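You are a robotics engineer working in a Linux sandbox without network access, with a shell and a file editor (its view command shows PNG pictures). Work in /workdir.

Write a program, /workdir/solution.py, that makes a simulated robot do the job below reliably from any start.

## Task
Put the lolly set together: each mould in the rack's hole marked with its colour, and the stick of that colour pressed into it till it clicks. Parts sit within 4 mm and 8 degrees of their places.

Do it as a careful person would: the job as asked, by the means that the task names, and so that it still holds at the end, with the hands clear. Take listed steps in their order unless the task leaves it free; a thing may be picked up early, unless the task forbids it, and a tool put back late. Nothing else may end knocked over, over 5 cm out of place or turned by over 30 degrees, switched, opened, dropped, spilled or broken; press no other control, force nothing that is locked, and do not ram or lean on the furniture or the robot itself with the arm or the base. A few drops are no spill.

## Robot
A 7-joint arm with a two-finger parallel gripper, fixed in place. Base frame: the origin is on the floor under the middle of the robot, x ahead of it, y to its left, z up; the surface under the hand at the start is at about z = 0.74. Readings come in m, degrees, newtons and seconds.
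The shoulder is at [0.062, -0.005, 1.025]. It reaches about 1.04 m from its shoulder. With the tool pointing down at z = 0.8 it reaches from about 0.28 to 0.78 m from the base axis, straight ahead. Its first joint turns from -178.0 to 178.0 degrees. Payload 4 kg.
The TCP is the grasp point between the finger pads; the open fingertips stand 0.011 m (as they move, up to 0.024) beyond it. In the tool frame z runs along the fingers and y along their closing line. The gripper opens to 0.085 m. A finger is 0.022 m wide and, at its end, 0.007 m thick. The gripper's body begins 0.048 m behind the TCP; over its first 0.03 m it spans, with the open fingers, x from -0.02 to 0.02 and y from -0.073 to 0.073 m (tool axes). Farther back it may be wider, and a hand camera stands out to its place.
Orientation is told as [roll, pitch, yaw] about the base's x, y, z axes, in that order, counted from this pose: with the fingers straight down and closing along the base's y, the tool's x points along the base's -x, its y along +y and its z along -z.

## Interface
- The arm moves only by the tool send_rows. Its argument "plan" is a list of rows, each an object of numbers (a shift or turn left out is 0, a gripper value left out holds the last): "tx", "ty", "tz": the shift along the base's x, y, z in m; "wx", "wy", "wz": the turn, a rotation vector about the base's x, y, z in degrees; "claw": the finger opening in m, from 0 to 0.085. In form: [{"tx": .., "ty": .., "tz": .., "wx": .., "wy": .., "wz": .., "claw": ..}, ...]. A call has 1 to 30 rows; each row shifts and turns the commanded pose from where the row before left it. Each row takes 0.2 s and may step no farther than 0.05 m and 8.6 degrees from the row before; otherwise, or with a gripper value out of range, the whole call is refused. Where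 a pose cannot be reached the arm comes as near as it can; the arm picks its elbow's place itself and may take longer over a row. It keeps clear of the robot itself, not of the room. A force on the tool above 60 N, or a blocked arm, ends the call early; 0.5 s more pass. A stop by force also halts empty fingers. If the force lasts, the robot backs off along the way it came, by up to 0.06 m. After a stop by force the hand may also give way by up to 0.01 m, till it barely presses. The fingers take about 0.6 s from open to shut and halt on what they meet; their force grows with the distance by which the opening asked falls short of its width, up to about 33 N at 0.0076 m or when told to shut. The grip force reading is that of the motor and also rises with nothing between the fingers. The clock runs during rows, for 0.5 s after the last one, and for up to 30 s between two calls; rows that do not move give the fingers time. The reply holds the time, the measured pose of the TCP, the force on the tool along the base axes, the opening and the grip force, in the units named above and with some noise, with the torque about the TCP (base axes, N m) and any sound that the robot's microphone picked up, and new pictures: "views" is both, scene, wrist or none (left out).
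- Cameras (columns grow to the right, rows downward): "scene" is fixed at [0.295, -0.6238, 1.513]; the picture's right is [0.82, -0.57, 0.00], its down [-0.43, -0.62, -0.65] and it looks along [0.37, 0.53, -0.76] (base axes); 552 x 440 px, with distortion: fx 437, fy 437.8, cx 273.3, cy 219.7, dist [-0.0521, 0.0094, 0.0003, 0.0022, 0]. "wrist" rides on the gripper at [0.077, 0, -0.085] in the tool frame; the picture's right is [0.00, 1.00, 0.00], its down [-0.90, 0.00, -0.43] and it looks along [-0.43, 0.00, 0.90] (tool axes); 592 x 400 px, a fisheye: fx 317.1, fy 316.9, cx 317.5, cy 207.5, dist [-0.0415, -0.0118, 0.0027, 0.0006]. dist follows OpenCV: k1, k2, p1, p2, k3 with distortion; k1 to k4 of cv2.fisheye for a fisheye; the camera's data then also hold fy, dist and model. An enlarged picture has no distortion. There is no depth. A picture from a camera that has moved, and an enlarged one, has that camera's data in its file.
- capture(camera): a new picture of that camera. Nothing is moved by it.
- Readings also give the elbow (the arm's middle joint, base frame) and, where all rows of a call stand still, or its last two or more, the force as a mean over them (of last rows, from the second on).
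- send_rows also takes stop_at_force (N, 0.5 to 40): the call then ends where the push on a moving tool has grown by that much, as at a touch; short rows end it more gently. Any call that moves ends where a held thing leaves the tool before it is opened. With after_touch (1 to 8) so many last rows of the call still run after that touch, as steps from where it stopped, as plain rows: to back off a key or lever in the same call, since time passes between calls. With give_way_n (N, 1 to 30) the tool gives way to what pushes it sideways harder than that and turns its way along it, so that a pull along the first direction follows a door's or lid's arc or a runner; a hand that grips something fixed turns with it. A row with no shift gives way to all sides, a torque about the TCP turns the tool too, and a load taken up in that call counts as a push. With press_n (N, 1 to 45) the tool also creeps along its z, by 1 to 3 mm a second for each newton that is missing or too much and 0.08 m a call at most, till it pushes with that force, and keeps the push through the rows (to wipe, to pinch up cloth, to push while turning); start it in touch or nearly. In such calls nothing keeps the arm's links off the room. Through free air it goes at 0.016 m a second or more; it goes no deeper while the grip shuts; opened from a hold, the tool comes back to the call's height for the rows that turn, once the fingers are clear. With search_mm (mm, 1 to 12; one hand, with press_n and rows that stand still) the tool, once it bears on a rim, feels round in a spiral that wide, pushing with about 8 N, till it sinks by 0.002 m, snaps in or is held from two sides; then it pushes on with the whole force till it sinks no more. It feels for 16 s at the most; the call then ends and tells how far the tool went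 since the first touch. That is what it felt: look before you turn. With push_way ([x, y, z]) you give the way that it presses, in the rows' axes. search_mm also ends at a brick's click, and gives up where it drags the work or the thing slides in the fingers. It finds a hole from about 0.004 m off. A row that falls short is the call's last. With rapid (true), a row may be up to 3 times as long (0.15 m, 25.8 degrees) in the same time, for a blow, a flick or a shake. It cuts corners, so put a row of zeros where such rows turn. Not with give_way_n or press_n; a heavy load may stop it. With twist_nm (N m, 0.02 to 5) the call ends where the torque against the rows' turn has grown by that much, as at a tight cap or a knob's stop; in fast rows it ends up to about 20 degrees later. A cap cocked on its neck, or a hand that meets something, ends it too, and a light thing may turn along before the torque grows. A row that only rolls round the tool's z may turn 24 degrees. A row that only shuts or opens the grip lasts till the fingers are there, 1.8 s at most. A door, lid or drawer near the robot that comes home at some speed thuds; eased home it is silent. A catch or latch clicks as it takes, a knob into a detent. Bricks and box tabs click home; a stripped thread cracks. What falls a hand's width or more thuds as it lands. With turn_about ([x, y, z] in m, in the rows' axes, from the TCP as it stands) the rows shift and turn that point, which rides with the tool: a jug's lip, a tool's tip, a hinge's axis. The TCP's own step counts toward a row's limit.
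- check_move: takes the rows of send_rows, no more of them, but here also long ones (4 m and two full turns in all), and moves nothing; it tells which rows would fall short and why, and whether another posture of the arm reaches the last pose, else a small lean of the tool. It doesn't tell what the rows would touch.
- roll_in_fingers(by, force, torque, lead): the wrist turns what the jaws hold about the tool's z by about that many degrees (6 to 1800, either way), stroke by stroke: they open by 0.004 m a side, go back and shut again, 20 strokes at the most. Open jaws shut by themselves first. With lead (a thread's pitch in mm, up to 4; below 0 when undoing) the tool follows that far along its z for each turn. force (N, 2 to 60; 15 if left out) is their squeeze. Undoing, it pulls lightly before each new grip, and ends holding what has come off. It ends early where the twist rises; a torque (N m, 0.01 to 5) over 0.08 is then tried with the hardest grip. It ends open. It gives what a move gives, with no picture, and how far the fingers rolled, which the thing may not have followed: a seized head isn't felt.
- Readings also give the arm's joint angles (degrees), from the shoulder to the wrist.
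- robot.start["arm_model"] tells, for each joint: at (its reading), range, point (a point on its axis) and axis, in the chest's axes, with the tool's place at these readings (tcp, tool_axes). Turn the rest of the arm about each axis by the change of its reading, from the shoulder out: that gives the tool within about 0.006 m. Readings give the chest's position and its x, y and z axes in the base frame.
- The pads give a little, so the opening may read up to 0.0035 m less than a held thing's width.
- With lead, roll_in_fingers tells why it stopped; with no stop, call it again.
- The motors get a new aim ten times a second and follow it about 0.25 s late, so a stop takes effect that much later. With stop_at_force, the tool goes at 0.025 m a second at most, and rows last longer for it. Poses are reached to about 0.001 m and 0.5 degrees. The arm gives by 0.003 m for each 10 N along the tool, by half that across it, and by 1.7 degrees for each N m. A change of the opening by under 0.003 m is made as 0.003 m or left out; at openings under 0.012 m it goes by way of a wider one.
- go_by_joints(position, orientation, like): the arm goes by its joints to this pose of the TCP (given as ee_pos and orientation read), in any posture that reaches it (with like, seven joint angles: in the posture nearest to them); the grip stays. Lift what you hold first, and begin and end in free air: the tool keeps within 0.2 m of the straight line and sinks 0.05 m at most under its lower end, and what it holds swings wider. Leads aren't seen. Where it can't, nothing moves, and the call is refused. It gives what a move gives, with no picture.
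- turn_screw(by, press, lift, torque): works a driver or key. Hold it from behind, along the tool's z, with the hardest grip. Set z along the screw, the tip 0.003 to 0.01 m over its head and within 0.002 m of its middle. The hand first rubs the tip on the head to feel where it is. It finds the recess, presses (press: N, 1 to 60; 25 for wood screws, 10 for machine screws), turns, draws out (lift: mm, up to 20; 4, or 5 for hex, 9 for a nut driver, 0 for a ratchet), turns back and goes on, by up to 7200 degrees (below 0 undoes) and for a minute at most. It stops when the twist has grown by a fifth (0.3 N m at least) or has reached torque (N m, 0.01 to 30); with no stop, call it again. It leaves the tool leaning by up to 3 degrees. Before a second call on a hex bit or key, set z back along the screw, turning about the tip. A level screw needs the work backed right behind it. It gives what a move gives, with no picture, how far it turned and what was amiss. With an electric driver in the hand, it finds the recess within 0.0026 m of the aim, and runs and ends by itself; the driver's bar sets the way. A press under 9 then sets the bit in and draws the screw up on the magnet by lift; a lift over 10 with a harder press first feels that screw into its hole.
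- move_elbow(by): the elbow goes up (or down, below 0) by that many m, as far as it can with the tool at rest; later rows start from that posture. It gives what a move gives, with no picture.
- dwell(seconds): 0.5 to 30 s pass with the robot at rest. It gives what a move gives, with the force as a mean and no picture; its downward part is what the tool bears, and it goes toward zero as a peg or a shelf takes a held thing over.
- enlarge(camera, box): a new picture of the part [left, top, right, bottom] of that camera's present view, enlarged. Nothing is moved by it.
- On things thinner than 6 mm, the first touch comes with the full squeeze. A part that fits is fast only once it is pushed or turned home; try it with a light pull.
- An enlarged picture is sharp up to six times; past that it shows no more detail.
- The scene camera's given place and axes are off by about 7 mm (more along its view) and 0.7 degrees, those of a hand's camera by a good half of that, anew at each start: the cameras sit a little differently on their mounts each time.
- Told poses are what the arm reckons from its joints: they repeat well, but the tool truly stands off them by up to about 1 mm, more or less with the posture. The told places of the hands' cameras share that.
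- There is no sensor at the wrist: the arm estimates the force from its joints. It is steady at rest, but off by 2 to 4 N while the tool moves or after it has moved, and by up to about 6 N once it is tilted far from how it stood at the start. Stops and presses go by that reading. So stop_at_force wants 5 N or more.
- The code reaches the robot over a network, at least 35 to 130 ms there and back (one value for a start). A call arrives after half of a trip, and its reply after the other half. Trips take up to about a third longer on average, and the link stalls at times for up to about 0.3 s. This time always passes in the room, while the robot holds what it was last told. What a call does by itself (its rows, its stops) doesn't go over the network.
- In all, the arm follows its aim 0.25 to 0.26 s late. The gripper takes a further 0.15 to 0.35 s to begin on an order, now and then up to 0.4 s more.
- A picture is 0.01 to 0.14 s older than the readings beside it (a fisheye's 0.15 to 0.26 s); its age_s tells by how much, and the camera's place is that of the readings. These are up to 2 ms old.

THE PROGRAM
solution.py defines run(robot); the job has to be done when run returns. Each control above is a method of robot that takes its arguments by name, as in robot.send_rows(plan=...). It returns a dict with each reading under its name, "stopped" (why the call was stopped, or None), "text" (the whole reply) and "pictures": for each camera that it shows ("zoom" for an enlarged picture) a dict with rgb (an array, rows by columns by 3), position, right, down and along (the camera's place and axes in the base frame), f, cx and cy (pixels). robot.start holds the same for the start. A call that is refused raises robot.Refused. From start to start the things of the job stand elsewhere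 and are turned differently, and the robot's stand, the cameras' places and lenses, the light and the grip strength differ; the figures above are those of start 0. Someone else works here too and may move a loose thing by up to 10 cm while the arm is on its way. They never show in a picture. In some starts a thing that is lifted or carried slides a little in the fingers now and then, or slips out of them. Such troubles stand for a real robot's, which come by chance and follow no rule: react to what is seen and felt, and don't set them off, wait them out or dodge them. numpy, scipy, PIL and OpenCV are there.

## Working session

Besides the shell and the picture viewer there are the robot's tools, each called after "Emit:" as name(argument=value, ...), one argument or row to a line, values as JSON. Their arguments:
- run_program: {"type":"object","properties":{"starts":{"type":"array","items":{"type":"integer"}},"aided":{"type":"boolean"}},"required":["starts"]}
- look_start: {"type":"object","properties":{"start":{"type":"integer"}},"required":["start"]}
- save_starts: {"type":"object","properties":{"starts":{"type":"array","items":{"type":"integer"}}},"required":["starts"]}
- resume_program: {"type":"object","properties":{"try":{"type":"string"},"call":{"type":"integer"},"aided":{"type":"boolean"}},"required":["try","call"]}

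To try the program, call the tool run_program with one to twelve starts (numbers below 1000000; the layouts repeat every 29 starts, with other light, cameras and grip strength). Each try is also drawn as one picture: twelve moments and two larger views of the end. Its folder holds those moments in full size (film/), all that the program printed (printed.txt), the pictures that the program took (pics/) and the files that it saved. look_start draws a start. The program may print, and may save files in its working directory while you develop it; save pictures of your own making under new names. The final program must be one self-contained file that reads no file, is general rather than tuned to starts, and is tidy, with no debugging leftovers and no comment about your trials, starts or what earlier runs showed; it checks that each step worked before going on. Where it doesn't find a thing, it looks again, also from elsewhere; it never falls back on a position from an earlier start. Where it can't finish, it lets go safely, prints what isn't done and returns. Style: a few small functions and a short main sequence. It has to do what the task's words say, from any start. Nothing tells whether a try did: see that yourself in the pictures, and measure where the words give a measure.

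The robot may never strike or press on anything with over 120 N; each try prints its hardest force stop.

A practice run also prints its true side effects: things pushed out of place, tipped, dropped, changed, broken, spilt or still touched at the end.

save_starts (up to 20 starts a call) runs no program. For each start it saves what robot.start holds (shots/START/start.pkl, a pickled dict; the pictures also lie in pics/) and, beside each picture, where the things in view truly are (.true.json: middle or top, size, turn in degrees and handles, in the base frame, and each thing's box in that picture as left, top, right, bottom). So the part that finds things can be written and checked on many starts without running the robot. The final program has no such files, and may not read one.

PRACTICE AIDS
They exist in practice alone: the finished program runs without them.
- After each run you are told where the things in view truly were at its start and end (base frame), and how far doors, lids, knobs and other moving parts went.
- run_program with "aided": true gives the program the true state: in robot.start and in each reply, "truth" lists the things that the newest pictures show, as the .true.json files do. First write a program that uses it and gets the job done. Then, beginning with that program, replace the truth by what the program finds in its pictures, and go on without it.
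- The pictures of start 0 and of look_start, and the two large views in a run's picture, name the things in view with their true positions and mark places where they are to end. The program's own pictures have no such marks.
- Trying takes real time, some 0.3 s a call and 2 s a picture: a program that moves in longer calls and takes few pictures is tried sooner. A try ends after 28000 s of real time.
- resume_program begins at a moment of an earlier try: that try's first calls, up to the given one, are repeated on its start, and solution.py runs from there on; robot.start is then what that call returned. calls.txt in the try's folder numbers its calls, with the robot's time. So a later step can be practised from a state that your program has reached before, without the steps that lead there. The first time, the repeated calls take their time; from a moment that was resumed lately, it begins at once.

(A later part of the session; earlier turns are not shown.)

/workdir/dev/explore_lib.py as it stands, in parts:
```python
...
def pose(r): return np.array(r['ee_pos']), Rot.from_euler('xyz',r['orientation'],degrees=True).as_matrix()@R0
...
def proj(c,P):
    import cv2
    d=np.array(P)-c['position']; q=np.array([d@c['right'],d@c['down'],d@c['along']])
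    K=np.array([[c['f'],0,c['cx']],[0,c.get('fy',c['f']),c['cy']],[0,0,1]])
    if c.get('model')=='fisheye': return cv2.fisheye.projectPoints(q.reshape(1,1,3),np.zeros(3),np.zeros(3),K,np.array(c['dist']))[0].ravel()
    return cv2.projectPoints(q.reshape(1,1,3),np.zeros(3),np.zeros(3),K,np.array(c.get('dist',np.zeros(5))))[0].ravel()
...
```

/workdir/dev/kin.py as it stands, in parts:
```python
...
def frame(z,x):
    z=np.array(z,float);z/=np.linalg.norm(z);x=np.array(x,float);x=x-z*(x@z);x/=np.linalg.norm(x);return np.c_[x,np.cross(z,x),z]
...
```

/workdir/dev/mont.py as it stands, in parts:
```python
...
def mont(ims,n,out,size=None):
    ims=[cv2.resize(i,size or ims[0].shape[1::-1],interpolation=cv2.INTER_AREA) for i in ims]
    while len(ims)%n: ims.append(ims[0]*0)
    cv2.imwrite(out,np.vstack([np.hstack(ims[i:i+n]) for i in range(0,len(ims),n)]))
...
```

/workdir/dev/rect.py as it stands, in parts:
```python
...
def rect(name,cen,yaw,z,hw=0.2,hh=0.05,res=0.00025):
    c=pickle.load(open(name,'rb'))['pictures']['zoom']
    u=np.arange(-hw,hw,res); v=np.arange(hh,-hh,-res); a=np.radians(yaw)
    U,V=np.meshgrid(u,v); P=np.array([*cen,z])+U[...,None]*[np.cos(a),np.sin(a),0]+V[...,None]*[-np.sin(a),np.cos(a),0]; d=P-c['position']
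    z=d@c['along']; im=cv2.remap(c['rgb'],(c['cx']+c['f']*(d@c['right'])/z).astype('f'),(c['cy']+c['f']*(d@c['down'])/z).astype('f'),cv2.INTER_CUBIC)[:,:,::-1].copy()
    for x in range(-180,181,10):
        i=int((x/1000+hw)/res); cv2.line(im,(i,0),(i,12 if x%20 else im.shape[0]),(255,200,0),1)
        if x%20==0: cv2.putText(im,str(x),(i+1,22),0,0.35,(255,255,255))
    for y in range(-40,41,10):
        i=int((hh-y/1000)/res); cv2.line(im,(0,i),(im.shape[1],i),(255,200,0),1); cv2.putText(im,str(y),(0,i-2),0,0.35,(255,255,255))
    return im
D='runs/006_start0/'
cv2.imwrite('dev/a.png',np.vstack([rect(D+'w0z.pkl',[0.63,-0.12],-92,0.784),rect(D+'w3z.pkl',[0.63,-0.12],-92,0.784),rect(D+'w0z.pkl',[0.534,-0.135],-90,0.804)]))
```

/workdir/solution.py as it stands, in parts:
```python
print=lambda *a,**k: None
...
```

```bash
cd /workdir; cat > dev/data.py <<'E'
import glob,pickle,numpy as np
def survey(k): return pickle.load(open(glob.glob(f'/workdir/runs/0*_start{58+k}/survey.pkl')[0],'rb'))
E
cat > dev/col.py <<'E'
import sys; sys.path.insert(0,'dev')
from data import *; from explore_lib import proj; import cv2
C=['yellow','green','orange','pink','purple']
def feat(rgb):
    x=np.log(cv2.GaussianBlur(rgb.astype('f'),(0,0),0.6)+4); return np.dstack([x[...,0]-x[...,1],x[...,2]-x[...,1],x.mean(2)])
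img=np.full((900,1400,3),255,'uint8')
col=dict(yellow=(0,200,200),green=(0,160,0),orange=(0,120,255),pink=(180,120,255),purple=(160,0,120),bg=(90,90,90))
for k in range(29):
    d=survey(k); T=d['truth']; meds=[]
    for cam,pics in (('w',[v['pic'] for v in d['views']]),('s',[d['start']['pictures']['scene']])):
      for c in pics:
        F=feat(c['rgb']); h,w=F.shape[:2]; off=0 if cam=='w' else 700
        wood=(F[...,0]>0.1)&(F[...,0]<0.45)&(F[...,1]<-0.1)&(F[...,1]>-0.7); med=np.median(F[wood],0); meds.append(med)
        def put(f,n):
            x=int(off+300+f[0]*250);y=int(300-f[1]*250)
            if 0<=x<1400 and 0<=y<900: img[y,x]=col[n]
        for f in F[wood][::600]: put(f-med+[0.25,-0.35,0],'bg')
        for n in C:
            for dz in np.arange(-0.02,0.04,0.004):
                u,v=proj(c,np.array(T[n+' lolly mould']['centre'])+[0,0,dz]).astype(int)
                if 60<u<w-5 and 5<v<(250 if cam=='w' else h-5):
                    for du in(-2,0,2): put(F[v,u+du]-med+[0.25,-0.35,0],n)
    print(k,np.round(np.mean(meds[:-1],0),2),np.round(np.std(meds[:-1],0),2),np.round(meds[-1],2))
for off in(0,700):
    for t in np.arange(-1,1.6,0.5): cv2.line(img,(int(off+300+t*250),0),(int(off+300+t*250),899),(220,220,220)); cv2.putText(img,str(t),(int(off+300+t*250),12),0,0.4,(0,0,0))
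for t in np.arange(-2,1.1,0.5): cv2.line(img,(0,int(300-t*250)),(1399,int(300-t*250)),(220,220,220)); cv2.putText(img,str(t),(0,int(300-t*250)),0,0.4,(0,0,0))
cv2.imwrite('dev/a.png',cv2.erode(img,np.ones((2,2))))
E
python3 dev/col.py | head -30 | awk 'NR%2==1'
```

```text
0 [ 0.16 -0.23  4.76] [0.   0.   0.07] [ 0.24 -0.3   4.72]
2 [ 0.2  -0.28  4.83] [0.   0.   0.06] [ 0.22 -0.27  4.71]
4 [ 0.17 -0.25  4.97] [0.   0.01 0.05] [ 0.2  -0.27  4.66]
6 [ 0.22 -0.25  4.73] [0.01 0.   0.07] [ 0.23 -0.27  4.66]
8 [ 0.17 -0.22  4.86] [0.   0.   0.05] [ 0.15 -0.23  4.85]
10 [ 0.23 -0.3   4.76] [0.01 0.   0.09] [ 0.22 -0.3   4.59]
12 [ 0.18 -0.23  4.81] [0.   0.   0.07] [ 0.21 -0.25  4.89]
14 [ 0.16 -0.22  4.84] [0.   0.   0.07] [ 0.17 -0.23  4.75]
16 [ 0.21 -0.26  4.83] [0.   0.   0.05] [ 0.21 -0.25  4.9 ]
18 [ 0.21 -0.26  4.95] [0.   0.01 0.04] [ 0.2  -0.25  4.96]
20 [ 0.2  -0.28  4.86] [0.   0.   0.06] [ 0.21 -0.28  4.86]
22 [ 0.2  -0.26  4.77] [0.01 0.   0.07] [ 0.19 -0.25  4.78]
24 [ 0.17 -0.22  4.64] [0.   0.   0.07] [ 0.19 -0.24  4.82]
26 [ 0.21 -0.28  4.86] [0.   0.   0.06] [ 0.23 -0.29  4.72]
28 [ 0.17 -0.23  4.78] [0.   0.   0.06] [ 0.18 -0.24  4.72]
```

View /workdir/dev/a.png

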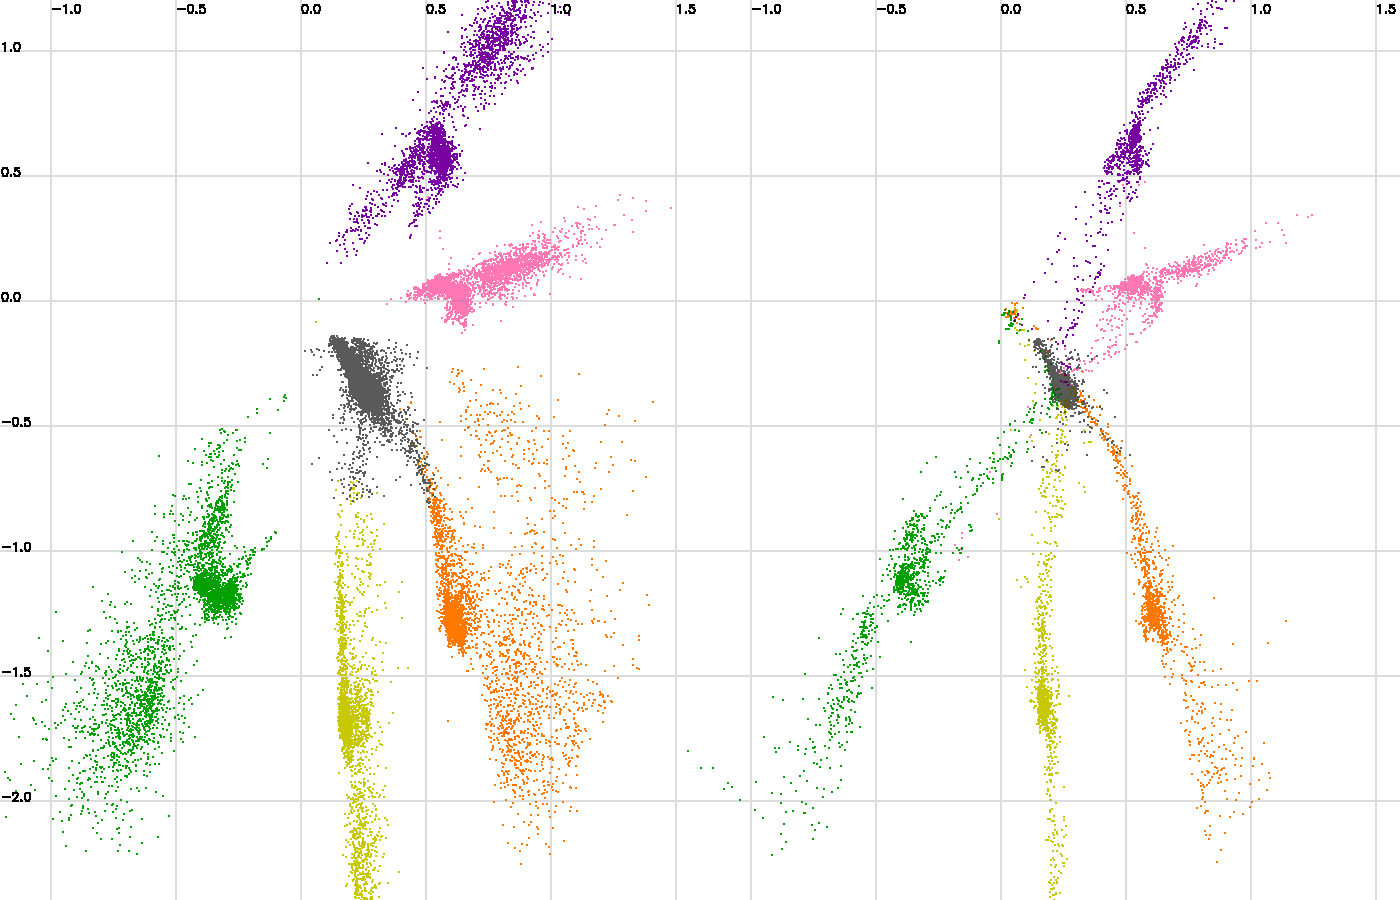

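```bash
cd /workdir; mkdir -p src
cat > src/10_shapes.py <<'E'
import numpy as np
import cv2
from scipy.optimize import least_squares
from scipy.spatial.transform import Rotation

COLOURS = ("yellow", "green", "orange", "pink", "purple")
UP = np.array([0.0, 0.0, 1.0])
TABLE = 0.74


def unit(v):
    return v / np.linalg.norm(v, axis=-1, keepdims=True)


def spin(rotvec):
    return Rotation.from_rotvec(rotvec).as_matrix()


def heading(angle):
    return np.stack([np.cos(angle), np.sin(angle), 0 * np.asarray(angle)], axis=-1)


def across(axis):
    """Two unit vectors at right angles to an axis; the first is level."""
    side = np.cross(UP, axis)
    side = unit(side) if np.linalg.norm(side) > 1e-6 else np.array([0.0, 1.0, 0.0])
    return side, np.cross(axis, side)


def ring_edges(centre, radius, count):
    normals = heading(np.arange(count) * 2 * np.pi / count)
    return np.hstack([centre + radius * normals, normals])


def frame_edges(centre, a, b, step):
    """Points and outward normals round the rectangle centre +- a +- b."""
    rows = []
    for out, along in ((a, b), (-a, b), (b, a), (-b, a)):
        count = max(2, int(2 * np.linalg.norm(along) / step))
        rows += [np.r_[centre + out + t * along, unit(out)] for t in (np.arange(count) + 0.5) * 2 / count - 1]
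    return np.array(rows)
E
cat > src/20_views.py <<'E'
class View:
    """A picture with its camera. `mount` holds the camera's true shift and turn from its told place."""

    def __init__(self, picture, mount):
        self.picture, self.mount = picture, mount
        self.told_axes = np.column_stack([picture[k] for k in ("right", "down", "along")])
        self.focal = np.array([picture["f"], picture.get("fy", picture["f"])])
        self.middle = np.array([picture["cx"], picture["cy"]])
        self.fisheye = picture.get("model") == "fisheye"
        self.dist = np.array(picture.get("dist", np.zeros(5)), float)
        self.rgb = cv2.GaussianBlur(picture["rgb"].astype(np.float32), (0, 0), 0.7)
        self.size = np.array(self.rgb.shape[1::-1])
        self.masks = colour_masks(self.rgb)

    def place(self, mount=None):
        mount = self.mount if mount is None else mount
        return self.picture["position"] + self.told_axes @ mount[:3], self.told_axes @ spin(mount[3:])

    def project(self, points, mount=None):
        origin, axes = self.place(mount)
        q = (points - origin) @ axes
        rho = np.hypot(q[..., 0], q[..., 1]) + 1e-12
        angle = np.minimum(np.arctan2(rho, q[..., 2]), 1.3)
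        k = self.dist
        if self.fisheye:
            t = angle * angle
            xy = q[..., :2] * (angle * (1 + t * (k[0] + t * (k[1] + t * (k[2] + t * k[3])))) / rho)[..., None]
        else:
            t = np.tan(angle) ** 2
            xy = q[..., :2] * (np.tan(angle) * (1 + t * (k[0] + t * k[1])) / rho)[..., None]
        return xy * self.focal + self.middle

    def rays(self, pixels):
        matrix = np.array([[self.focal[0], 0, self.middle[0]], [0, self.focal[1], self.middle[1]], [0, 0, 1]])
        undistort = cv2.fisheye.undistortPoints if self.fisheye else cv2.undistortPoints
        xy = undistort(np.asarray(pixels, float).reshape(-1, 1, 2), matrix, self.dist).reshape(-1, 2)
        return unit(np.c_[xy, np.ones(len(xy))]) @ self.place()[1].T

    def on_level(self, pixels, z):
        origin, rays = self.place()[0], self.rays(pixels)
        return origin + rays * ((z - origin[2]) / np.minimum(rays[:, 2:], -0.05))

    def sample(self, image, pixels):
        """The image's values at these pixels; zero outside the picture."""
        flat = pixels.reshape(-1, 2).astype(np.float32)
        padded = np.resize(flat, (-(-len(flat) // 1024), 1024, 2))
        values = cv2.remap(image, padded, None, cv2.INTER_LINEAR)
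        return values.reshape(-1, *image.shape[2:])[:len(flat)].reshape(*pixels.shape[:-1], *image.shape[2:])


def colour_masks(rgb):
    """For each colour an image that is 1 on that colour, 0 off it and a half on its outline."""
    log = np.log(rgb + 4)
    red, blue = log[..., 0] - log[..., 1] + 0.04, log[..., 2] - log[..., 1] - 0.06
    lit = (rgb.max(2) - 22) / 60
    margins = {
        "yellow": ((-0.85 - blue) / 2.5, red + 0.02, 0.40 - red),
        "green": (-0.04 - red, (-0.42 - blue) / 2),
        "orange": (red - 0.43, (-0.15 - blue) / 2, (red - 0.5 * blue - 0.82) / 1.5),
        "pink": (red - 0.36, blue + 0.17, 0.45 * red - blue, red + blue - 0.3),
        "purple": ((red + blue - 0.42) / 2, blue - 0.45 * red, red - 0.12),
    }
    return {c: np.clip(0.5 + 3 * np.minimum.reduce([*m, lit]), 0, 1) for c, m in margins.items()}


def blobs(mask, least):
    """The middles of a mask's patches of at least so many pixels."""
    _, _, stats, middles = cv2.connectedComponentsWithStats((mask > 0.5).astype(np.uint8))
    return middles[1:][stats[1:, cv2.CC_STAT_AREA] >= least]
E
cat > dev/t1.py <<'E'
import sys; sys.path.insert(0,'dev')
from data import *; from mont import mont
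for f in ['10_shapes','20_views']: exec(open(f'src/{f}.py').read())
col=dict(yellow=(0,255,255),green=(0,255,0),orange=(0,120,255),pink=(200,140,255),purple=(255,0,160))
def show(v):
    im=(v.picture['rgb'][:,:,::-1]*0.5).astype('uint8')
    for c in COLOURS: im[v.masks[c]>0.5]=col[c]
    return im
ims=[]
for k,j in [(7,1),(8,4),(10,2),(15,6),(24,4),(18,1)]:
    d=survey(k); ims.append(show(View(d['views'][j]['pic'],np.zeros(6))))
for k in (4,19,21): ims.append(show(View(survey(k)['start']['pictures']['scene'],np.zeros(6))))
mont(ims,3,'dev/a.png')
print(survey(0)['truth']['leaflet'], survey(0)['truth'].keys())
E
python3 dev/t1.py
```

```text
{'name': 'leaflet', 'centre': [0.901, -0.12, 0.873], 'size': [0.42, 0.193, 0.265], 'yaw': -83.0, 'tilt': 0, 'foot_top_z': [0.74, 1.005]} dict_keys(['lolly rack', 'yellow lolly mould', 'green lolly mould', 'orange lolly mould', 'pink lolly mould', 'purple lolly mould', 'yellow lolly stick', 'green lolly stick', 'orange lolly stick', 'pink lolly stick', 'purple lolly stick', 'stick drainer', 'ice cube tray', 'leaflet'])
```

View /workdir/dev/a.png

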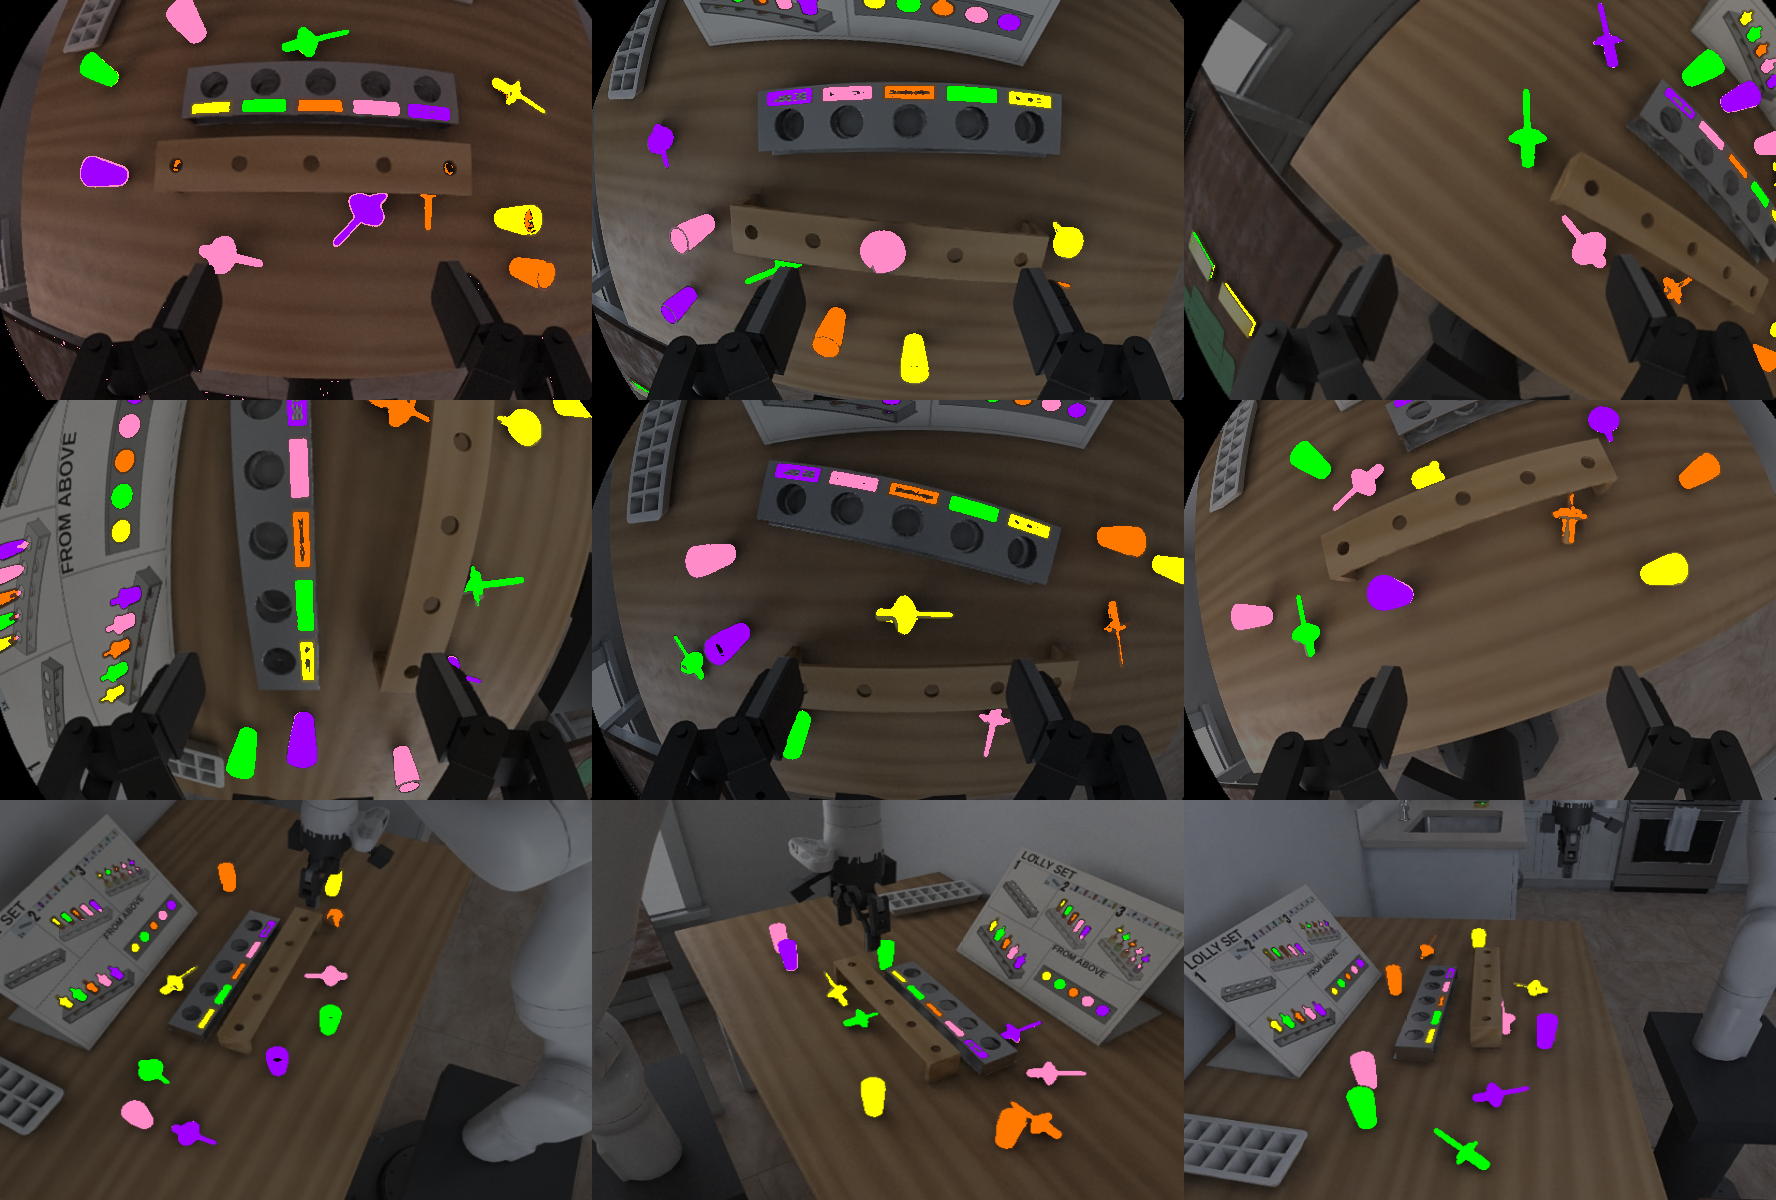

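```bash
cd /workdir; python3 - <<'E'
s=open('src/20_views.py').read()
s=s.replace('''class View:
    """A picture with its camera. `mount` holds the camera's true shift and turn from its told place."""

    def __init__(self, picture, mount):
        self.picture, self.mount = picture, mount
''','''def chroma(rgb):
    log = np.log(rgb + 4.0)
    return np.stack([log[..., 0] - log[..., 1], log[..., 2] - log[..., 1]], axis=-1)


class Camera:
    """What is learnt of a camera: its shift and turn from its told place, and its colour cast."""

    def __init__(self, picture):
        self.mount = np.zeros(6)
        rgb = cv2.blur(picture["rgb"].astype(np.float32), (5, 5))
        tints = chroma(rgb[rgb.max(2) > 60])
        tints = tints[tints[:, 0] - tints[:, 1] > 0.3]
        wood = np.median(tints, axis=0)
        for reach in (0.2, 0.1, 0.1):
            wood = np.median(tints[np.linalg.norm(tints - wood, axis=1) < reach], axis=0)
        self.cast = (wood - WOOD).astype(np.float32)


class View:
    """A picture and the geometry of its camera."""

    def __init__(self, picture, camera):
        self.picture, self.camera = picture, camera
''')
s=s.replace("colour_masks(self.rgb)","colour_masks(self.rgb, camera.cast)").replace("self.mount if mount","self.camera.mount if mount").replace("def colour_masks(rgb)","def colour_masks(rgb, cast)")
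s=s.replace('''    log = np.log(rgb + 4)
    red, blue = log[..., 0] - log[..., 1] + 0.04, log[..., 2] - log[..., 1] - 0.06
''','''    red, blue = np.moveaxis(chroma(rgb) - cast, -1, 0)
''')
open('src/20_views.py','w').write(s)
s=open('src/10_shapes.py').read()
s=s.replace("TABLE = 0.74\n","TABLE = 0.74\nWOOD = np.array([0.25, -0.35])  # the table's log(red / green) and log(blue / green)\n")
open('src/10_shapes.py','w').write(s)
E
cat > dev/t1.py <<'E'
import sys; sys.path.insert(0,'dev')
from data import *; from mont import mont
for f in ['10_shapes','20_views']: exec(open(f'src/{f}.py').read())
np.set_printoptions(precision=2,suppress=True,linewidth=200)
for k in range(29):
    d=survey(k); T=d['truth']; c0=Camera(d['start']['pictures']['wrist']); cam=Camera(d['views'][1]['pic']); out=[]
    V=[View(v['pic'],cam) for v in d['views']]
    for c in COLOURS:
        px=np.vstack([chroma(v.rgb[(cv2.erode(v.masks[c],np.ones((5,5)))>0.5)&(v.rgb.max(2)>100)])-cam.cast for v in V]); out+=list(np.median(px,0))
    px=np.vstack([chroma(v.rgb[(v.rgb.min(2)>150)])-cam.cast for v in V])
    print(k,c0.cast,cam.cast,np.array(out),np.median(px,0))
E
python3 dev/t1.py
```

```text
0 [-0.09  0.11] [-0.09  0.12] [ 0.18 -1.37 -0.38 -0.97  0.62 -1.08  0.58  0.03  0.45  0.55] [ 0.06 -0.1 ]
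1 [-0.05  0.09] [-0.06  0.09] [ 0.18 -1.41 -0.37 -0.92  0.6  -0.97  0.55  0.06  0.47  0.61] [ 0.05 -0.08]
2 [-0.04  0.06] [-0.04  0.07] [ 0.18 -1.45 -0.34 -0.93  0.66 -1.12  0.56  0.06  0.45  0.55] [ 0.06 -0.09]
3 [-0.07  0.11] [-0.07  0.11] [ 0.18 -1.41 -0.37 -0.92  0.62 -1.12  0.57  0.04  0.47  0.56] [ 0.06 -0.11]
4 [-0.08  0.1 ] [-0.08  0.1 ] [ 0.18 -1.46 -0.35 -0.95  0.61 -1.01  0.58  0.04  0.47  0.52] [ 0.08 -0.1 ]
5 [-0.1   0.12] [-0.09  0.13] [ 0.18 -1.35 -0.34 -0.9   0.61 -1.03  0.58  0.05  0.47  0.55] [ 0.07 -0.11]
6 [-0.03  0.09] [-0.03  0.09] [ 0.17 -1.51 -0.38 -0.93  0.62 -1.1   0.58  0.05  0.47  0.6 ] [ 0.05 -0.09]
7 [0.08 0.09] [0.08 0.09] [ 0.18 -1.42 -0.37 -0.93  0.63 -1.06  0.58  0.05  0.47  0.56] [ 0.05 -0.11]
8 [-0.08  0.12] [-0.08  0.12] [ 0.19 -1.4  -0.37 -0.96  0.64 -1.15  0.56  0.06  0.43  0.53] [ 0.05 -0.1 ]
9 [-0.07  0.09] [-0.07  0.09] [ 0.18 -1.48 -0.36 -0.9   0.61 -1.09  0.57  0.03  0.47  0.58] [ 0.06 -0.1 ]
10 [-0.04  0.05] [-0.02  0.04] [ 0.18 -1.43 -0.39 -0.98  0.62 -1.08  0.56  0.06  0.49  0.62] [ 0.05 -0.09]
11 [-0.05  0.09] [-0.05  0.09] [ 0.18 -1.43 -0.38 -0.94  0.62 -1.12  0.57  0.04  0.43  0.52] [ 0.06 -0.1 ]
12 [-0.07  0.12] [-0.07  0.12] [ 0.18 -1.47 -0.36 -0.89  0.62 -0.95  0.58  0.05  0.43  0.52] [ 0.06 -0.1 ]
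13 [0.01 0.05] [0.   0.06] [ 0.17 -1.46 -0.36 -0.93  0.61 -1.1   0.58  0.05  0.47  0.59] [ 0.05 -0.09]
14 [-0.08  0.13] [-0.08  0.13] [ 0.19 -1.57 -0.35 -1.    0.62 -1.08  0.57  0.04  0.47  0.56] [ 0.07 -0.1 ]
15 [-0.06  0.08] [-0.06  0.08] [ 0.19 -1.38 -0.36 -0.96  0.62 -1.    0.58  0.04  0.46  0.54] [ 0.06 -0.09]
16 [-0.04  0.08] [-0.04  0.08] [ 0.18 -1.55 -0.35 -0.95  0.62 -1.07  0.56  0.04  0.45  0.53] [ 0.06 -0.09]
17 [-0.05  0.09] [-0.05  0.09] [ 0.18 -1.45 -0.33 -0.94  0.62 -1.11  0.58  0.05  0.43  0.53] [ 0.06 -0.09]
18 [-0.04  0.08] [-0.04  0.09] [ 0.2  -1.48 -0.34 -1.05  0.62 -1.19  0.57  0.04  0.5   0.58] [ 0.11 -0.12]
19 [-0.1   0.08] [-0.1   0.09] [ 0.18 -1.48 -0.37 -0.91  0.62 -0.99  0.57  0.05  0.42  0.53] [ 0.06 -0.09]
20 [-0.04  0.06] [-0.05  0.06] [ 0.2  -1.46 -0.35 -0.91  0.6  -1.    0.58  0.04  0.46  0.54] [ 0.06 -0.09]
21 [-0.06  0.12] [-0.06  0.13] [ 0.19 -1.45 -0.36 -0.93  0.6  -1.12  0.57  0.03  0.45  0.54] [ 0.06 -0.11]
22 [-0.05  0.08] [-0.05  0.08] [ 0.17 -1.43 -0.38 -0.91  0.61 -1.1   0.57  0.04  0.45  0.55] [ 0.05 -0.09]
23 [-0.07  0.09] [-0.07  0.09] [ 0.18 -1.35 -0.36 -0.95  0.63 -1.1   0.56  0.04  0.46  0.54] [ 0.07 -0.1 ]
24 [-0.09  0.13] [-0.08  0.13] [ 0.18 -1.37 -0.39 -0.94  0.62 -1.12  0.57  0.05  0.45  0.55] [ 0.05 -0.09]
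25 [-0.06  0.08] [-0.06  0.08] [ 0.19 -1.51 -0.34 -0.92  0.61 -1.09  0.57  0.04  0.49  0.61] [ 0.06 -0.09]
26 [-0.03  0.06] [-0.04  0.06] [ 0.18 -1.38 -0.35 -0.99  0.62 -1.15  0.58  0.04  0.48  0.58] [ 0.06 -0.09]
27 [-0.06  0.09] [-0.06  0.09] [ 0.18 -1.45 -0.37 -0.93  0.62 -1.02  0.57  0.05  0.45  0.55] [ 0.05 -0.1 ]
28 [-0.08  0.11] [-0.08  0.12] [ 0.17 -1.35 -0.36 -0.9   0.62 -1.11  0.56  0.04  0.43  0.54] [ 0.06 -0.1 ]
```

```bash
cd /workdir; python3 - <<'E'
s=open('src/20_views.py').read()
i=s.index('    margins = {'); j=s.index('def blobs')
s=s[:i]+'''    margins = {
        "yellow": ((-0.84 - blue) / 2.5, red + 0.04, 0.40 - red),
        "green": (-0.05 - red, (-0.42 - blue) / 2),
        "orange": (red - 0.42, (-0.2 - blue) / 2, (red - 0.5 * blue - 0.78) / 1.5),
        "pink": (red - 0.36, blue + 0.17, 0.8 * red - 0.25 - blue, red + blue - 0.27),
        "purple": ((red + blue - 0.37) / 2, blue - 0.8 * red + 0.25, red - 0.12),
    }
    return {c: cv2.morphologyEx(np.clip(0.5 + 3 * np.minimum.reduce([*m, lit]), 0, 1), cv2.MORPH_OPEN, np.ones((3, 3)))
            for c, m in margins.items()}


'''+s[j:]
open('src/20_views.py','w').write(s)
E
cat > src/30_fixtures.py <<'E'
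class Fixture:
    """A thing that stands flat on the table: its visible edges, its solid boxes and its pose (x, y, turn)."""

    def __init__(self, edges, boxes, marks=None):
        self.edges, self.boxes, self.marks, self.pose = np.vstack(edges), boxes, marks, None

    def world(self, points, pose=None):
        x, y, turn = self.pose if pose is None else pose
        return points @ spin(turn * UP).T + [x, y, 0]


def make_rack():
    holes = np.array([[0.065 * i, 0.004, 0.784] for i in range(-2, 3)])
    labels = holes - [0, 0.0305, 0]
    edges = [ring_edges(h, 0.018, 28) for h in holes]
    edges += [frame_edges(c, np.array([0.0275, 0, 0]), np.array([0, 0.008, 0]), 0.005) for c in labels]
    marks = labels[:, None] + np.array([[u, v, 0] for u in (-0.024, 0, 0.024) for v in (-0.005, 0.005)])
    rack = Fixture(edges, [], marks)
    rack.holes, rack.labels = holes, labels
    return rack


def make_drainer():
    holes = np.array([[0.0775 * i, 0, 0.804] for i in range(-2, 3)])
    edges = [ring_edges(h, 0.009, 20) for h in holes]
    edges.append(frame_edges(holes[2], np.array([0.185, 0, 0]), np.array([0, 0.03, 0]), 0.008))
    drainer = Fixture(edges, [])
    drainer.holes = holes
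    return drainer


def find_by_marks(fixture, views):
    """The pose at which the fixture's five coloured marks fall best on their colours, and the share that do."""
    turns = np.radians(np.arange(0, 360, 2.0))
    turned = np.einsum("tij,cmj->tcmi", spin(turns[:, None] * UP), fixture.marks)
    best, most = None, 0.0
    for view in views:
        for i, colour in enumerate(COLOURS):
            seen = blobs(cv2.dilate(view.masks[colour], np.ones((3, 3))), 20)
            for spot in view.on_level(seen, fixture.marks[i, :, 2].mean()) if len(seen) else []:
                origins = (spot - turned[:, i].mean(1)) * [1, 1, 0]
                pixels = view.project(origins[:, None, None] + turned)
                share = np.mean([view.sample(view.masks[c], pixels[:, k]).mean(1) for k, c in enumerate(COLOURS)], 0)
                if share.max() > most:
                    most, best = share.max(), np.r_[origins[share.argmax(), :2], turns[share.argmax()]]
    return best, most


def find_by_edges(fixture, views, middle, cell=0.002, half=220):
    """The pose near `middle` at which the edges seen at the height of the fixture's top match its own best."""
    steps = np.arange(-half, half + 1) * cell
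    grid = np.stack([*np.meshgrid(steps + middle[0], steps + middle[1]), np.full((len(steps),) * 2, fixture.edges[0, 2])], -1)
    field, count = np.zeros((*grid.shape[:2], 2), np.float32), np.full(grid.shape[:2], 1.0, np.float32)
    for view in views:
        pixels = view.project(grid)
        usable = cv2.erode(view.sample(view.open, pixels), np.ones((5, 5)))
        top = np.log(view.sample(view.rgb, pixels).sum(2) + 30)
        slope = cv2.Sobel(top, -1, 1, 0) + 1j * cv2.Sobel(top, -1, 0, 1)
        doubled = usable * slope ** 2 / (np.abs(slope) ** 2 + 0.15 ** 2)
        field += np.dstack([doubled.real, doubled.imag])
        count += usable
    field = cv2.GaussianBlur(field / count[..., None], (0, 0), 0.8)
    best, most, reach = None, -np.inf, int(np.abs(fixture.edges[:, :2]).max() / cell) + 6
    for turn in np.radians(np.arange(0, 180, 1.5)):
        cells = np.round(fixture.world(fixture.edges[:, :3], (0, 0, turn))[:, :2] / cell).astype(int) + reach
        angle = 2 * (np.arctan2(fixture.edges[:, 4], fixture.edges[:, 3]) + turn)
        pattern = np.zeros((2 * reach + 1, 2 * reach + 1, 2), np.float32)
        pattern[cells[:, 1], cells[:, 0]] = np.c_[np.cos(angle), np.sin(angle)] / len(cells)
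        _, score, _, (col, row) = cv2.minMaxLoc(cv2.matchTemplate(field, pattern, cv2.TM_CCORR))
        if score > most:
            most, best = score, np.r_[grid[row + reach, col + reach, :2], turn]
    return best, most


def match_edges(fixture, view, reach):
    """Pair the fixture's edge points with edges in the picture, which may lie up to `reach` m off as a whole."""
    points = fixture.world(fixture.edges[:, :3])
    tangents = np.cross(fixture.edges[:, 3:], fixture.face) @ spin(fixture.pose[2] * UP).T
    pixels = view.project(points)
    normals = unit(view.project(points + 1e-4 * tangents) - pixels + 1e-12) @ [[0, 1], [-1, 0]]
    keep = view.sample(view.open, pixels) > 0.99
    if keep.sum() < 30:
        return None
    pixels, normals = pixels[keep], normals[keep]
    scale = view.focal[0] / np.linalg.norm(points[keep] - view.place()[0], axis=1).mean()

    def contrast(at):
        return np.linalg.norm(view.sample(view.rgb, at + 0.7 * normals) - view.sample(view.rgb, at - 0.7 * normals), axis=-1)

    line = np.arange(-reach, reach + 1e-9, 0.001) * scale
    shifts = np.stack(np.meshgrid(line, line), -1).reshape(-1, 1, 2)
    pixels = pixels + shifts[np.sqrt(np.minimum(contrast(pixels + shifts), 40)).sum(1).argmax()]
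    offsets = np.linspace(-1, 1, 25) * max(2.0, 0.0015 * scale)
    profile = contrast(pixels + offsets[:, None, None] * normals)
    peak = profile.argmax(0)
    good = (profile.max(0) > 7) & (peak > 0) & (peak < len(offsets) - 1)
    found = pixels + offsets[peak, None] * normals
    return view, np.flatnonzero(keep)[good], found[good], normals[good] / scale, keep.sum()


def fit_fixtures(fixtures, views, camera=None, reaches=(0.008, 0.003, 0.001)):
    """Refine the fixtures' poses, and the camera's mount if one is given. Gives each one's share of edges met."""
    def misses(x, pairs):
        mount = x[-6:] if camera else None
        return [np.sum((view.project(fixtures[i].world(fixtures[i].edges[which, :3], x[3 * i:3 * i + 3]), mount) - found) * normals, 1)
                for i, (view, which, found, normals, _) in pairs]

    for reach in reaches:
        pairs = [(i, m) for i, f in enumerate(fixtures) for v in views if (m := match_edges(f, v, reach))]
        start = np.concatenate([f.pose for f in fixtures] + ([camera.mount] if camera else []))
        x = least_squares(lambda x: np.concatenate(misses(x, pairs) + [0.02 * (x - start)]), start,
                          loss="cauchy" if reach < 0.005 else "soft_l1", f_scale=0.0005, x_scale=0.001, max_nfev=15).x
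        for i, fixture in enumerate(fixtures):
            fixture.pose = x[3 * i:3 * i + 3]
        if camera:
            camera.mount = x[-6:]
    met = np.zeros((len(fixtures), 2))
    for (i, pair), miss in zip(pairs, misses(x, pairs)):
        met[i] += np.sum(np.abs(miss) < 0.0008), pair[-1]
    return met[:, 0] / np.maximum(met[:, 1], 1)
E
cat > src/15_hand.py <<'E'
def fingertip(opening):
    """How far the fingertips stand beyond the TCP."""
    return np.interp(opening, [0.0, 0.018, 0.045, 0.065, 0.085], [0.0245, 0.0245, 0.0222, 0.018, 0.011])


def balls_along(a, b, radius, spacing):
    count = int(np.linalg.norm(np.subtract(b, a)) / spacing) + 2
    return [[*p, radius] for p in np.linspace(a, b, count)]


def hand_balls(opening):
    """The hand as balls (x, y, z, radius) in the tool frame."""
    tip, pad = fingertip(opening), opening / 2
    elbow = [np.interp(opening, [0, 0.045, 0.085], v) for v in ([0.057, 0.064, 0.064], [-0.066, -0.078, -0.090])]
    finger = [[x, pad + y, tip, 0] for x in (-0.011, 0.011) for y in (0, 0.007)]
    for x in (-0.0075, -0.0025, 0.0025, 0.0075):
        finger += balls_along([x, pad + 0.0035, tip - 0.0035], [x, pad + 0.0035, tip - 0.036], 0.0035, 0.006)
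    for x in (-0.005, 0.005):
        finger += balls_along([x, pad + 0.009, tip - 0.011], [x, pad + 0.009, tip - 0.036], 0.005, 0.008)
    for x in (-0.007, 0.007):
        finger += balls_along([x, pad + 0.020, tip - 0.049], [x, *elbow], 0.0085, 0.011)
    for x in (-0.013, 0.013):
        finger += balls_along([x, pad + 0.007, tip - 0.045], [x, 0.013, -0.080], 0.0075, 0.011)
    body = [[x, y, -0.061, 0.013] for x in (-0.008, 0.008) for y in (-0.012, 0.012)]
    body += [[0, y, -0.087, 0.028] for y in (-0.017, 0.017)]
    body += balls_along([0, 0, -0.115], [0, 0, -0.31], 0.041, 0.025)
    body += [[0.082, 0, -0.102, 0.023], [0.055, 0, -0.115, 0.014], [-0.042, 0, -0.095, 0.022], [-0.042, 0, -0.113, 0.022]]
    body += balls_along([0.059, -0.03, -0.155], [0.059, 0.03, -0.155], 0.025, 0.02)
    return np.vstack([finger, np.array(finger) * [1, -1, 1, 1], body])
E
python3 - <<'E'
s=open('/workdir/src/20_views.py').read()
s=s.replace('''    def __init__(self, picture, camera):
        self.picture, self.camera = picture, camera
''','''    def __init__(self, picture, camera, hand=None):
        self.picture, self.camera = picture, camera
''').replace('''camera.cast)

    def place''','''camera.cast)
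        self.open = np.zeros(self.rgb.shape[:2], np.float32)
        self.open[3:-3, 3:-3] = 1
        if self.fisheye:
            rows, cols = np.indices(self.open.shape)
            self.open[np.hypot(cols - self.middle[0], rows - self.middle[1]) > self.focal[0]] = 0
        if hand is not None:
            self.hide_balls(hand)

    def hide_balls(self, balls):
        origin, axes = self.place()
        balls = balls[(balls[:, :3] - origin) @ axes[:, 2] > 0.03]
        radii = self.focal[0] * (balls[:, 3] + 0.003) / ((balls[:, :3] - origin) @ axes[:, 2])
        for pixel, radius in zip(self.project(balls[:, :3]), radii):
            cv2.circle(self.open, tuple(int(v) for v in pixel), int(radius), 0, -1)

    def place''')
open('/workdir/src/20_views.py','w').write(s)
s=open('/workdir/src/30_fixtures.py').read()
s=s.replace("marks=None):\n","marks=None, face=UP):\n").replace("self.marks, self.pose = np.vstack(edges), boxes, marks, None","self.marks, self.face, self.pose = np.vstack(edges), boxes, marks, face, None")
open('/workdir/src/30_fixtures.py','w').write(s)
E
cat > dev/load.py <<'E'
import sys,glob,time; sys.path.insert(0,'/workdir/dev')
from data import *; from mont import mont
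for f in sorted(glob.glob('/workdir/src/*.py')): exec(compile(open(f).read(),f,'exec'))
np.set_printoptions(precision=2,suppress=True,linewidth=200)
def reading_pose(r): return np.array(r['ee_pos']), Rotation.from_euler('xyz',r['orientation'],degrees=True).as_matrix()@np.diag([-1.,1,-1])
def survey_views(d,zoom=False):
    cam=Camera(d['start']['pictures']['wrist']); V=[]
    for v in d['views']:
        p,R=reading_pose(v['reading']); b=hand_balls(0.085); b=np.c_[p+b[:,:3]@R.T,b[:,3]]
        V.append(View(v['pic'],cam,b))
        if zoom and 'zoom' in v: V.append(View(v['zoom'],cam,b))
    return cam,V
E
cat > dev/t2.py <<'E'
from load import *
def one(k):
    d=survey(k); T=d['truth']; t0=time.time()
    sc=d['start']['pictures']['scene']; S=View(sc,Camera(sc))
    rack,dr=make_rack(),make_drainer()
    ps,ss=find_by_marks(rack,[S]); cam,V=survey_views(d); t1=time.time()
    rack.pose,s1=find_by_marks(rack,V); m0=fit_fixtures([rack],V,cam); c0=cam.mount.copy(); t2=time.time()
    dr.pose,s2=find_by_edges(dr,V,rack.pose[:2]*0.85); t3=time.time()
    m=fit_fixtures([rack,dr],V,cam); t4=time.time()
    def err(p,n): return np.r_[(p[:2]-T[n]['centre'][:2])*1e3,(np.degrees(p[2])-T[n]['yaw']+90)%180-90]
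    r=(spin(-rack.pose[2]*UP)@np.r_[err(rack.pose,'lolly rack')[:2],0])[:2]
    return f"{k} sc {ss:.2f} {err(ps,'lolly rack').round(0)} s {s1:.2f} {s2:.2f} met {m} rack {r.round(1)} dr {err(dr.pose,'stick drainer').round(1)} mount {(cam.mount[:3]*1e3).round(1)} {np.degrees(cam.mount[3:])} d {((cam.mount-c0)[:3]*1e3).round(1)} t {np.diff([t0,t1,t2,t3,t4]).round(1)}"
if __name__=='__main__':
    from multiprocessing import Pool
    cv2.setNumThreads(1)
    for l in Pool(2).imap(one,range(29)): print(l)
E
OMP_NUM_THREADS=1 python3 dev/t2.py
```

```text
0 sc 0.45 [-244.  -69.    0.] s 0.74 0.60 met [0.56 0.85] rack [ 0.3 -1.3] dr [-0.6 -0.1 -0. ] mount [0.1 3.6 5.5] [-0.06 -0.03 -0.24] d [ 0.1  0.2 -0.3] t [0.7 0.5 2.2 0.7]
1 sc 0.42 [  8. -18.  -1.] s 0.74 0.58 met [0.54 0.81] rack [ 1.3 -1.6] dr [ 0.2 -0.3  0.4] mount [-3.3 -1.8 -1.5] [-0.38 -0.04  0.67] d [ 0.1  0.  -0.1] t [0.7 0.5 2.  0.3]
2 sc 0.37 [-2. 22.  1.] s 0.77 0.58 met [0.55 0.86] rack [-0.7 -1.5] dr [-0.4  0.1 -0.2] mount [-0.  -3.8  0.1] [-0.23  0.1  -0.18] d [ 0.2 -0.  -0.3] t [0.6 0.6 2.1 0.5]
3 sc 0.41 [ -9. -10.   1.] s 0.81 0.62 met [0.55 0.77] rack [-0.4  0.2] dr [ 1.   0.5 -0. ] mount [-3.3 -1.6 -1.9] [-0.14  0.27  0.25] d [ 0.1  0.6 -0.4] t [0.8 0.4 2.1 0.4]
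4 sc 0.47 [ 2. 12. -1.] s 0.74 0.64 met [0.57 0.85] rack [-0.7 -3. ] dr [-1.   0.9  0.2] mount [ 3.5 -1.4  2. ] [-0.11 -0.32  0.22] d [-0.1 -0.6 -0.2] t [0.5 0.5 2.2 0.4]
5 sc 0.40 [-49. 310. -20.] s 0.74 0.64 met [0.55 0.86] rack [-1.5 -3.9] dr [-2.7  1.5  0.2] mount [3.6 4.8 6.7] [ 0.22 -0.27  0.02] d [ 0.  -0.3 -0.1] t [0.5 0.5 2.1 0.5]
6 sc 0.38 [-17.  10.   1.] s 0.80 0.65 met [0.51 0.76] rack [-0.5 -1.8] dr [-0.5 -0.3  0. ] mount [-1.5  2.4 -2.2] [ 0.75 -0.25  0.12] d [ 0.  -0.1 -0.3] t [0.5 0.5 2.  0.4]
7 sc 0.44 [  3. -12.   0.] s 0.71 0.58 met [0.53 0.79] rack [-0.3  0.2] dr [1.1 0.2 0.5] mount [-3.3 -1.9  3.6] [-0.2  -0.12  0.41] d [ 0.   1.3 -0.3] t [0.5 0.5 2.  0.4]
8 sc 0.47 [ -3. -15.   1.] s 0.75 0.55 met [0.46 0.6 ] rack [-0.9 -0.6] dr [-0.4 -1.2 -0.4] mount [ 1.  -2.1  2.7] [ 0.02 -0.2   0.06] d [-0.1  0.4 -0.3] t [0.5 0.5 2.1 0.6]
9 sc 0.40 [ -62. -386.   39.] s 0.71 0.62 met [0.48 0.82] rack [ 0.5 -1.3] dr [-0.4 -0.4  0.6] mount [-2.9 -0.6  2.6] [-0.38  0.07 -0.01] d [ 0.2  0.2 -0.2] t [0.5 0.6 2.  0.5]
10 sc 0.39 [-20. -12.   1.] s 0.77 0.59 met [0.47 0.87] rack [-0.2 -1.7] dr [ 0.5 -0.1  0.1] mount [0.5 1.9 2.3] [ 0.02 -0.19 -0.22] d [-0.   0.5 -0.5] t [0.7 0.6 2.1 0.4]
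11 sc 0.30 [-43. 270. -75.] s 0.83 0.63 met [0.55 0.79] rack [-0.4 -1.3] dr [ 0.2  0.1 -0.1] mount [ 4.1  0.2 -1.6] [0.01 0.09 0.3 ] d [-0.   0.1 -0.3] t [0.5 0.5 2.2 0.4]
12 sc 0.43 [14. -9.  0.] s 0.73 0.63 met [0.54 0.79] rack [-0.3 -0.2] dr [ 0.6 -0.  -0.1] mount [ 1.5 -0.1  8.8] [-0.07 -0.36 -0.16] d [-0.   0.  -0.3] t [0.5 0.5 2.  0.4]
13 sc 0.48 [-7.  4.  0.] s 0.70 0.63 met [0.52 0.76] rack [ 0.1 -2.2] dr [-1.  -0.8 -0. ] mount [3.  1.2 7.7] [ 0.19 -0.1   0.02] d [-0.  -0.5 -0.4] t [0.5 0.4 2.  0.4]
14 sc 0.47 [-5. 17.  1.] s 0.84 0.58 met [0.46 0.78] rack [ 1.4 -1.7] dr [ 0.2 -0.9  0.2] mount [-0.6  4.8 -3. ] [0.46 0.12 0.38] d [-0.1 -2.9 -0.4] t [0.6 0.5 2.3 0.9]
15 sc 0.28 [-4. -8.  0.] s 0.77 0.60 met [0.53 0.87] rack [-0.3 -1.7] dr [-0.7  0.1  0. ] mount [4.3 3.9 3.5] [ 0.13 -0.28 -0.01] d [ 0.  -0.2 -0.3] t [0.5 0.5 2.1 0.4]
16 sc 0.42 [  42. -336.   75.] s 0.79 0.66 met [0.49 0.79] rack [ 0.2 -1.4] dr [-0.2 -0.5 -0.1] mount [ 0.4  1.4 -3.1] [0.15 0.7  0.25] d [ 0.  -0.1 -0.4] t [0.8 0.5 2.2 0.6]
17 sc 0.37 [-28. -20.   1.] s 0.75 0.64 met [0.46 0.74] rack [-0.2 -1. ] dr [ 0.2 -0.2 -0.5] mount [ 0.6  1.3 -0.3] [-0.2   0.22  0.44] d [-0.1  0.   0. ] t [0.5 0.5 2.  0.6]
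18 sc 0.37 [15. -5.  0.] s 0.65 0.65 met [0.44 0.81] rack [ 2.4 -1.6] dr [-1.5  1.2  0.1] mount [-2.  -2.6 -3.3] [ 0.14  0.02 -0.25] d [ 0.3  0.6 -0.6] t [0.6 0.8 2.2 0.7]
19 sc 0.40 [4. 9. 0.] s 0.79 0.64 met [0.59 0.88] rack [ 0.5 -2.3] dr [-0.5 -1.1 -0.1] mount [ 1.6 -0.1 -2.2] [-0.   -0.02 -0.2 ] d [-0.1  0.1 -0.5] t [0.7 0.6 2.3 0.4]
20 sc 0.45 [ 6. -5.  0.] s 0.80 0.59 met [0.49 0.76] rack [-1.5 -2.8] dr [-1.9  0.  -0.1] mount [ 6.1  3.1 -3.3] [-0.4   0.18  0.  ] d [ 0.4 -0.4  0. ] t [0.6 0.6 2.  0.6]
21 sc 0.43 [-1. 14.  0.] s 0.70 0.58 met [0.55 0.85] rack [-0.2 -2.2] dr [-1.2  1.   0.2] mount [ 0.7 -1.2  7. ] [-0.05 -0.32  0.03] d [ 0.1  0.1 -0.2] t [0.6 0.5 2.1 0.4]
22 sc 0.42 [-6. -1. -1.] s 0.73 0.63 met [0.53 0.88] rack [ 1.2 -2.1] dr [-0.3 -0.9  0.3] mount [ 1.  -2.9  1.7] [-0.01  0.34 -0.19] d [ 0.1  0.1 -0.3] t [0.5 0.5 2.1 0.4]
23 sc 0.40 [-13.  19.   0.] s 0.78 0.28 met [0.5  0.84] rack [-0.2 -2.3] dr [-1.2  0.4  0. ] mount [4.9 4.7 5.8] [-0.28  0.63  0.5 ] d [-0.7  4.7  5.7] t [0.5 0.6 2.4 0.6]
24 sc 0.38 [-230.  232.  -42.] s 0.85 0.59 met [0.47 0.87] rack [ 0.1 -1.6] dr [ 0.4  0.1 -0.1] mount [ 2.1  0.6 -1.9] [ 0.01  0.08 -0.41] d [ 0.2  0.2 -0.5] t [0.5 0.6 2.  0.6]
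25 sc 0.42 [ 4. 10.  0.] s 0.76 0.64 met [0.53 0.78] rack [ 0.  -2.3] dr [-0.6  0.8 -0.1] mount [-0.6  2.4 -1.7] [-0.12 -0.19 -0.52] d [-0.   0.2 -0. ] t [0.7 0.9 2.7 0.5]
26 sc 0.39 [ 1. 10. -1.] s 0.73 0.65 met [0.5 0.8] rack [-1.7 -1. ] dr [ 0.1 -1.4 -0. ] mount [ 0.5 -1.   3.1] [-0.29  0.02  0.38] d [ 0.1 -0.1 -0.5] t [0.5 0.6 2.9 0.6]
27 sc 0.44 [ 2. 12. -2.] s 0.80 0.57 met [0.57 0.86] rack [ 0.3 -1.4] dr [-0.8 -0.1 -0.2] mount [ 0.7 -3.5 -1. ] [-0.1 -0.2  0. ] d [-0.2  0.6 -0.4] t [1.  0.5 2.2 0.5]
28 sc 0.35 [-4. -4.  0.] s 0.82 0.54 met [0.55 0.88] rack [ 1.1 -0.6] dr [ 1.2 -1.2 -0.2] mount [-1.   0.9 -3.6] [-0.32 -0.05 -0.27] d [ 0.   1.  -0.5] t [0.8 0.7 2.7 0.4]
```

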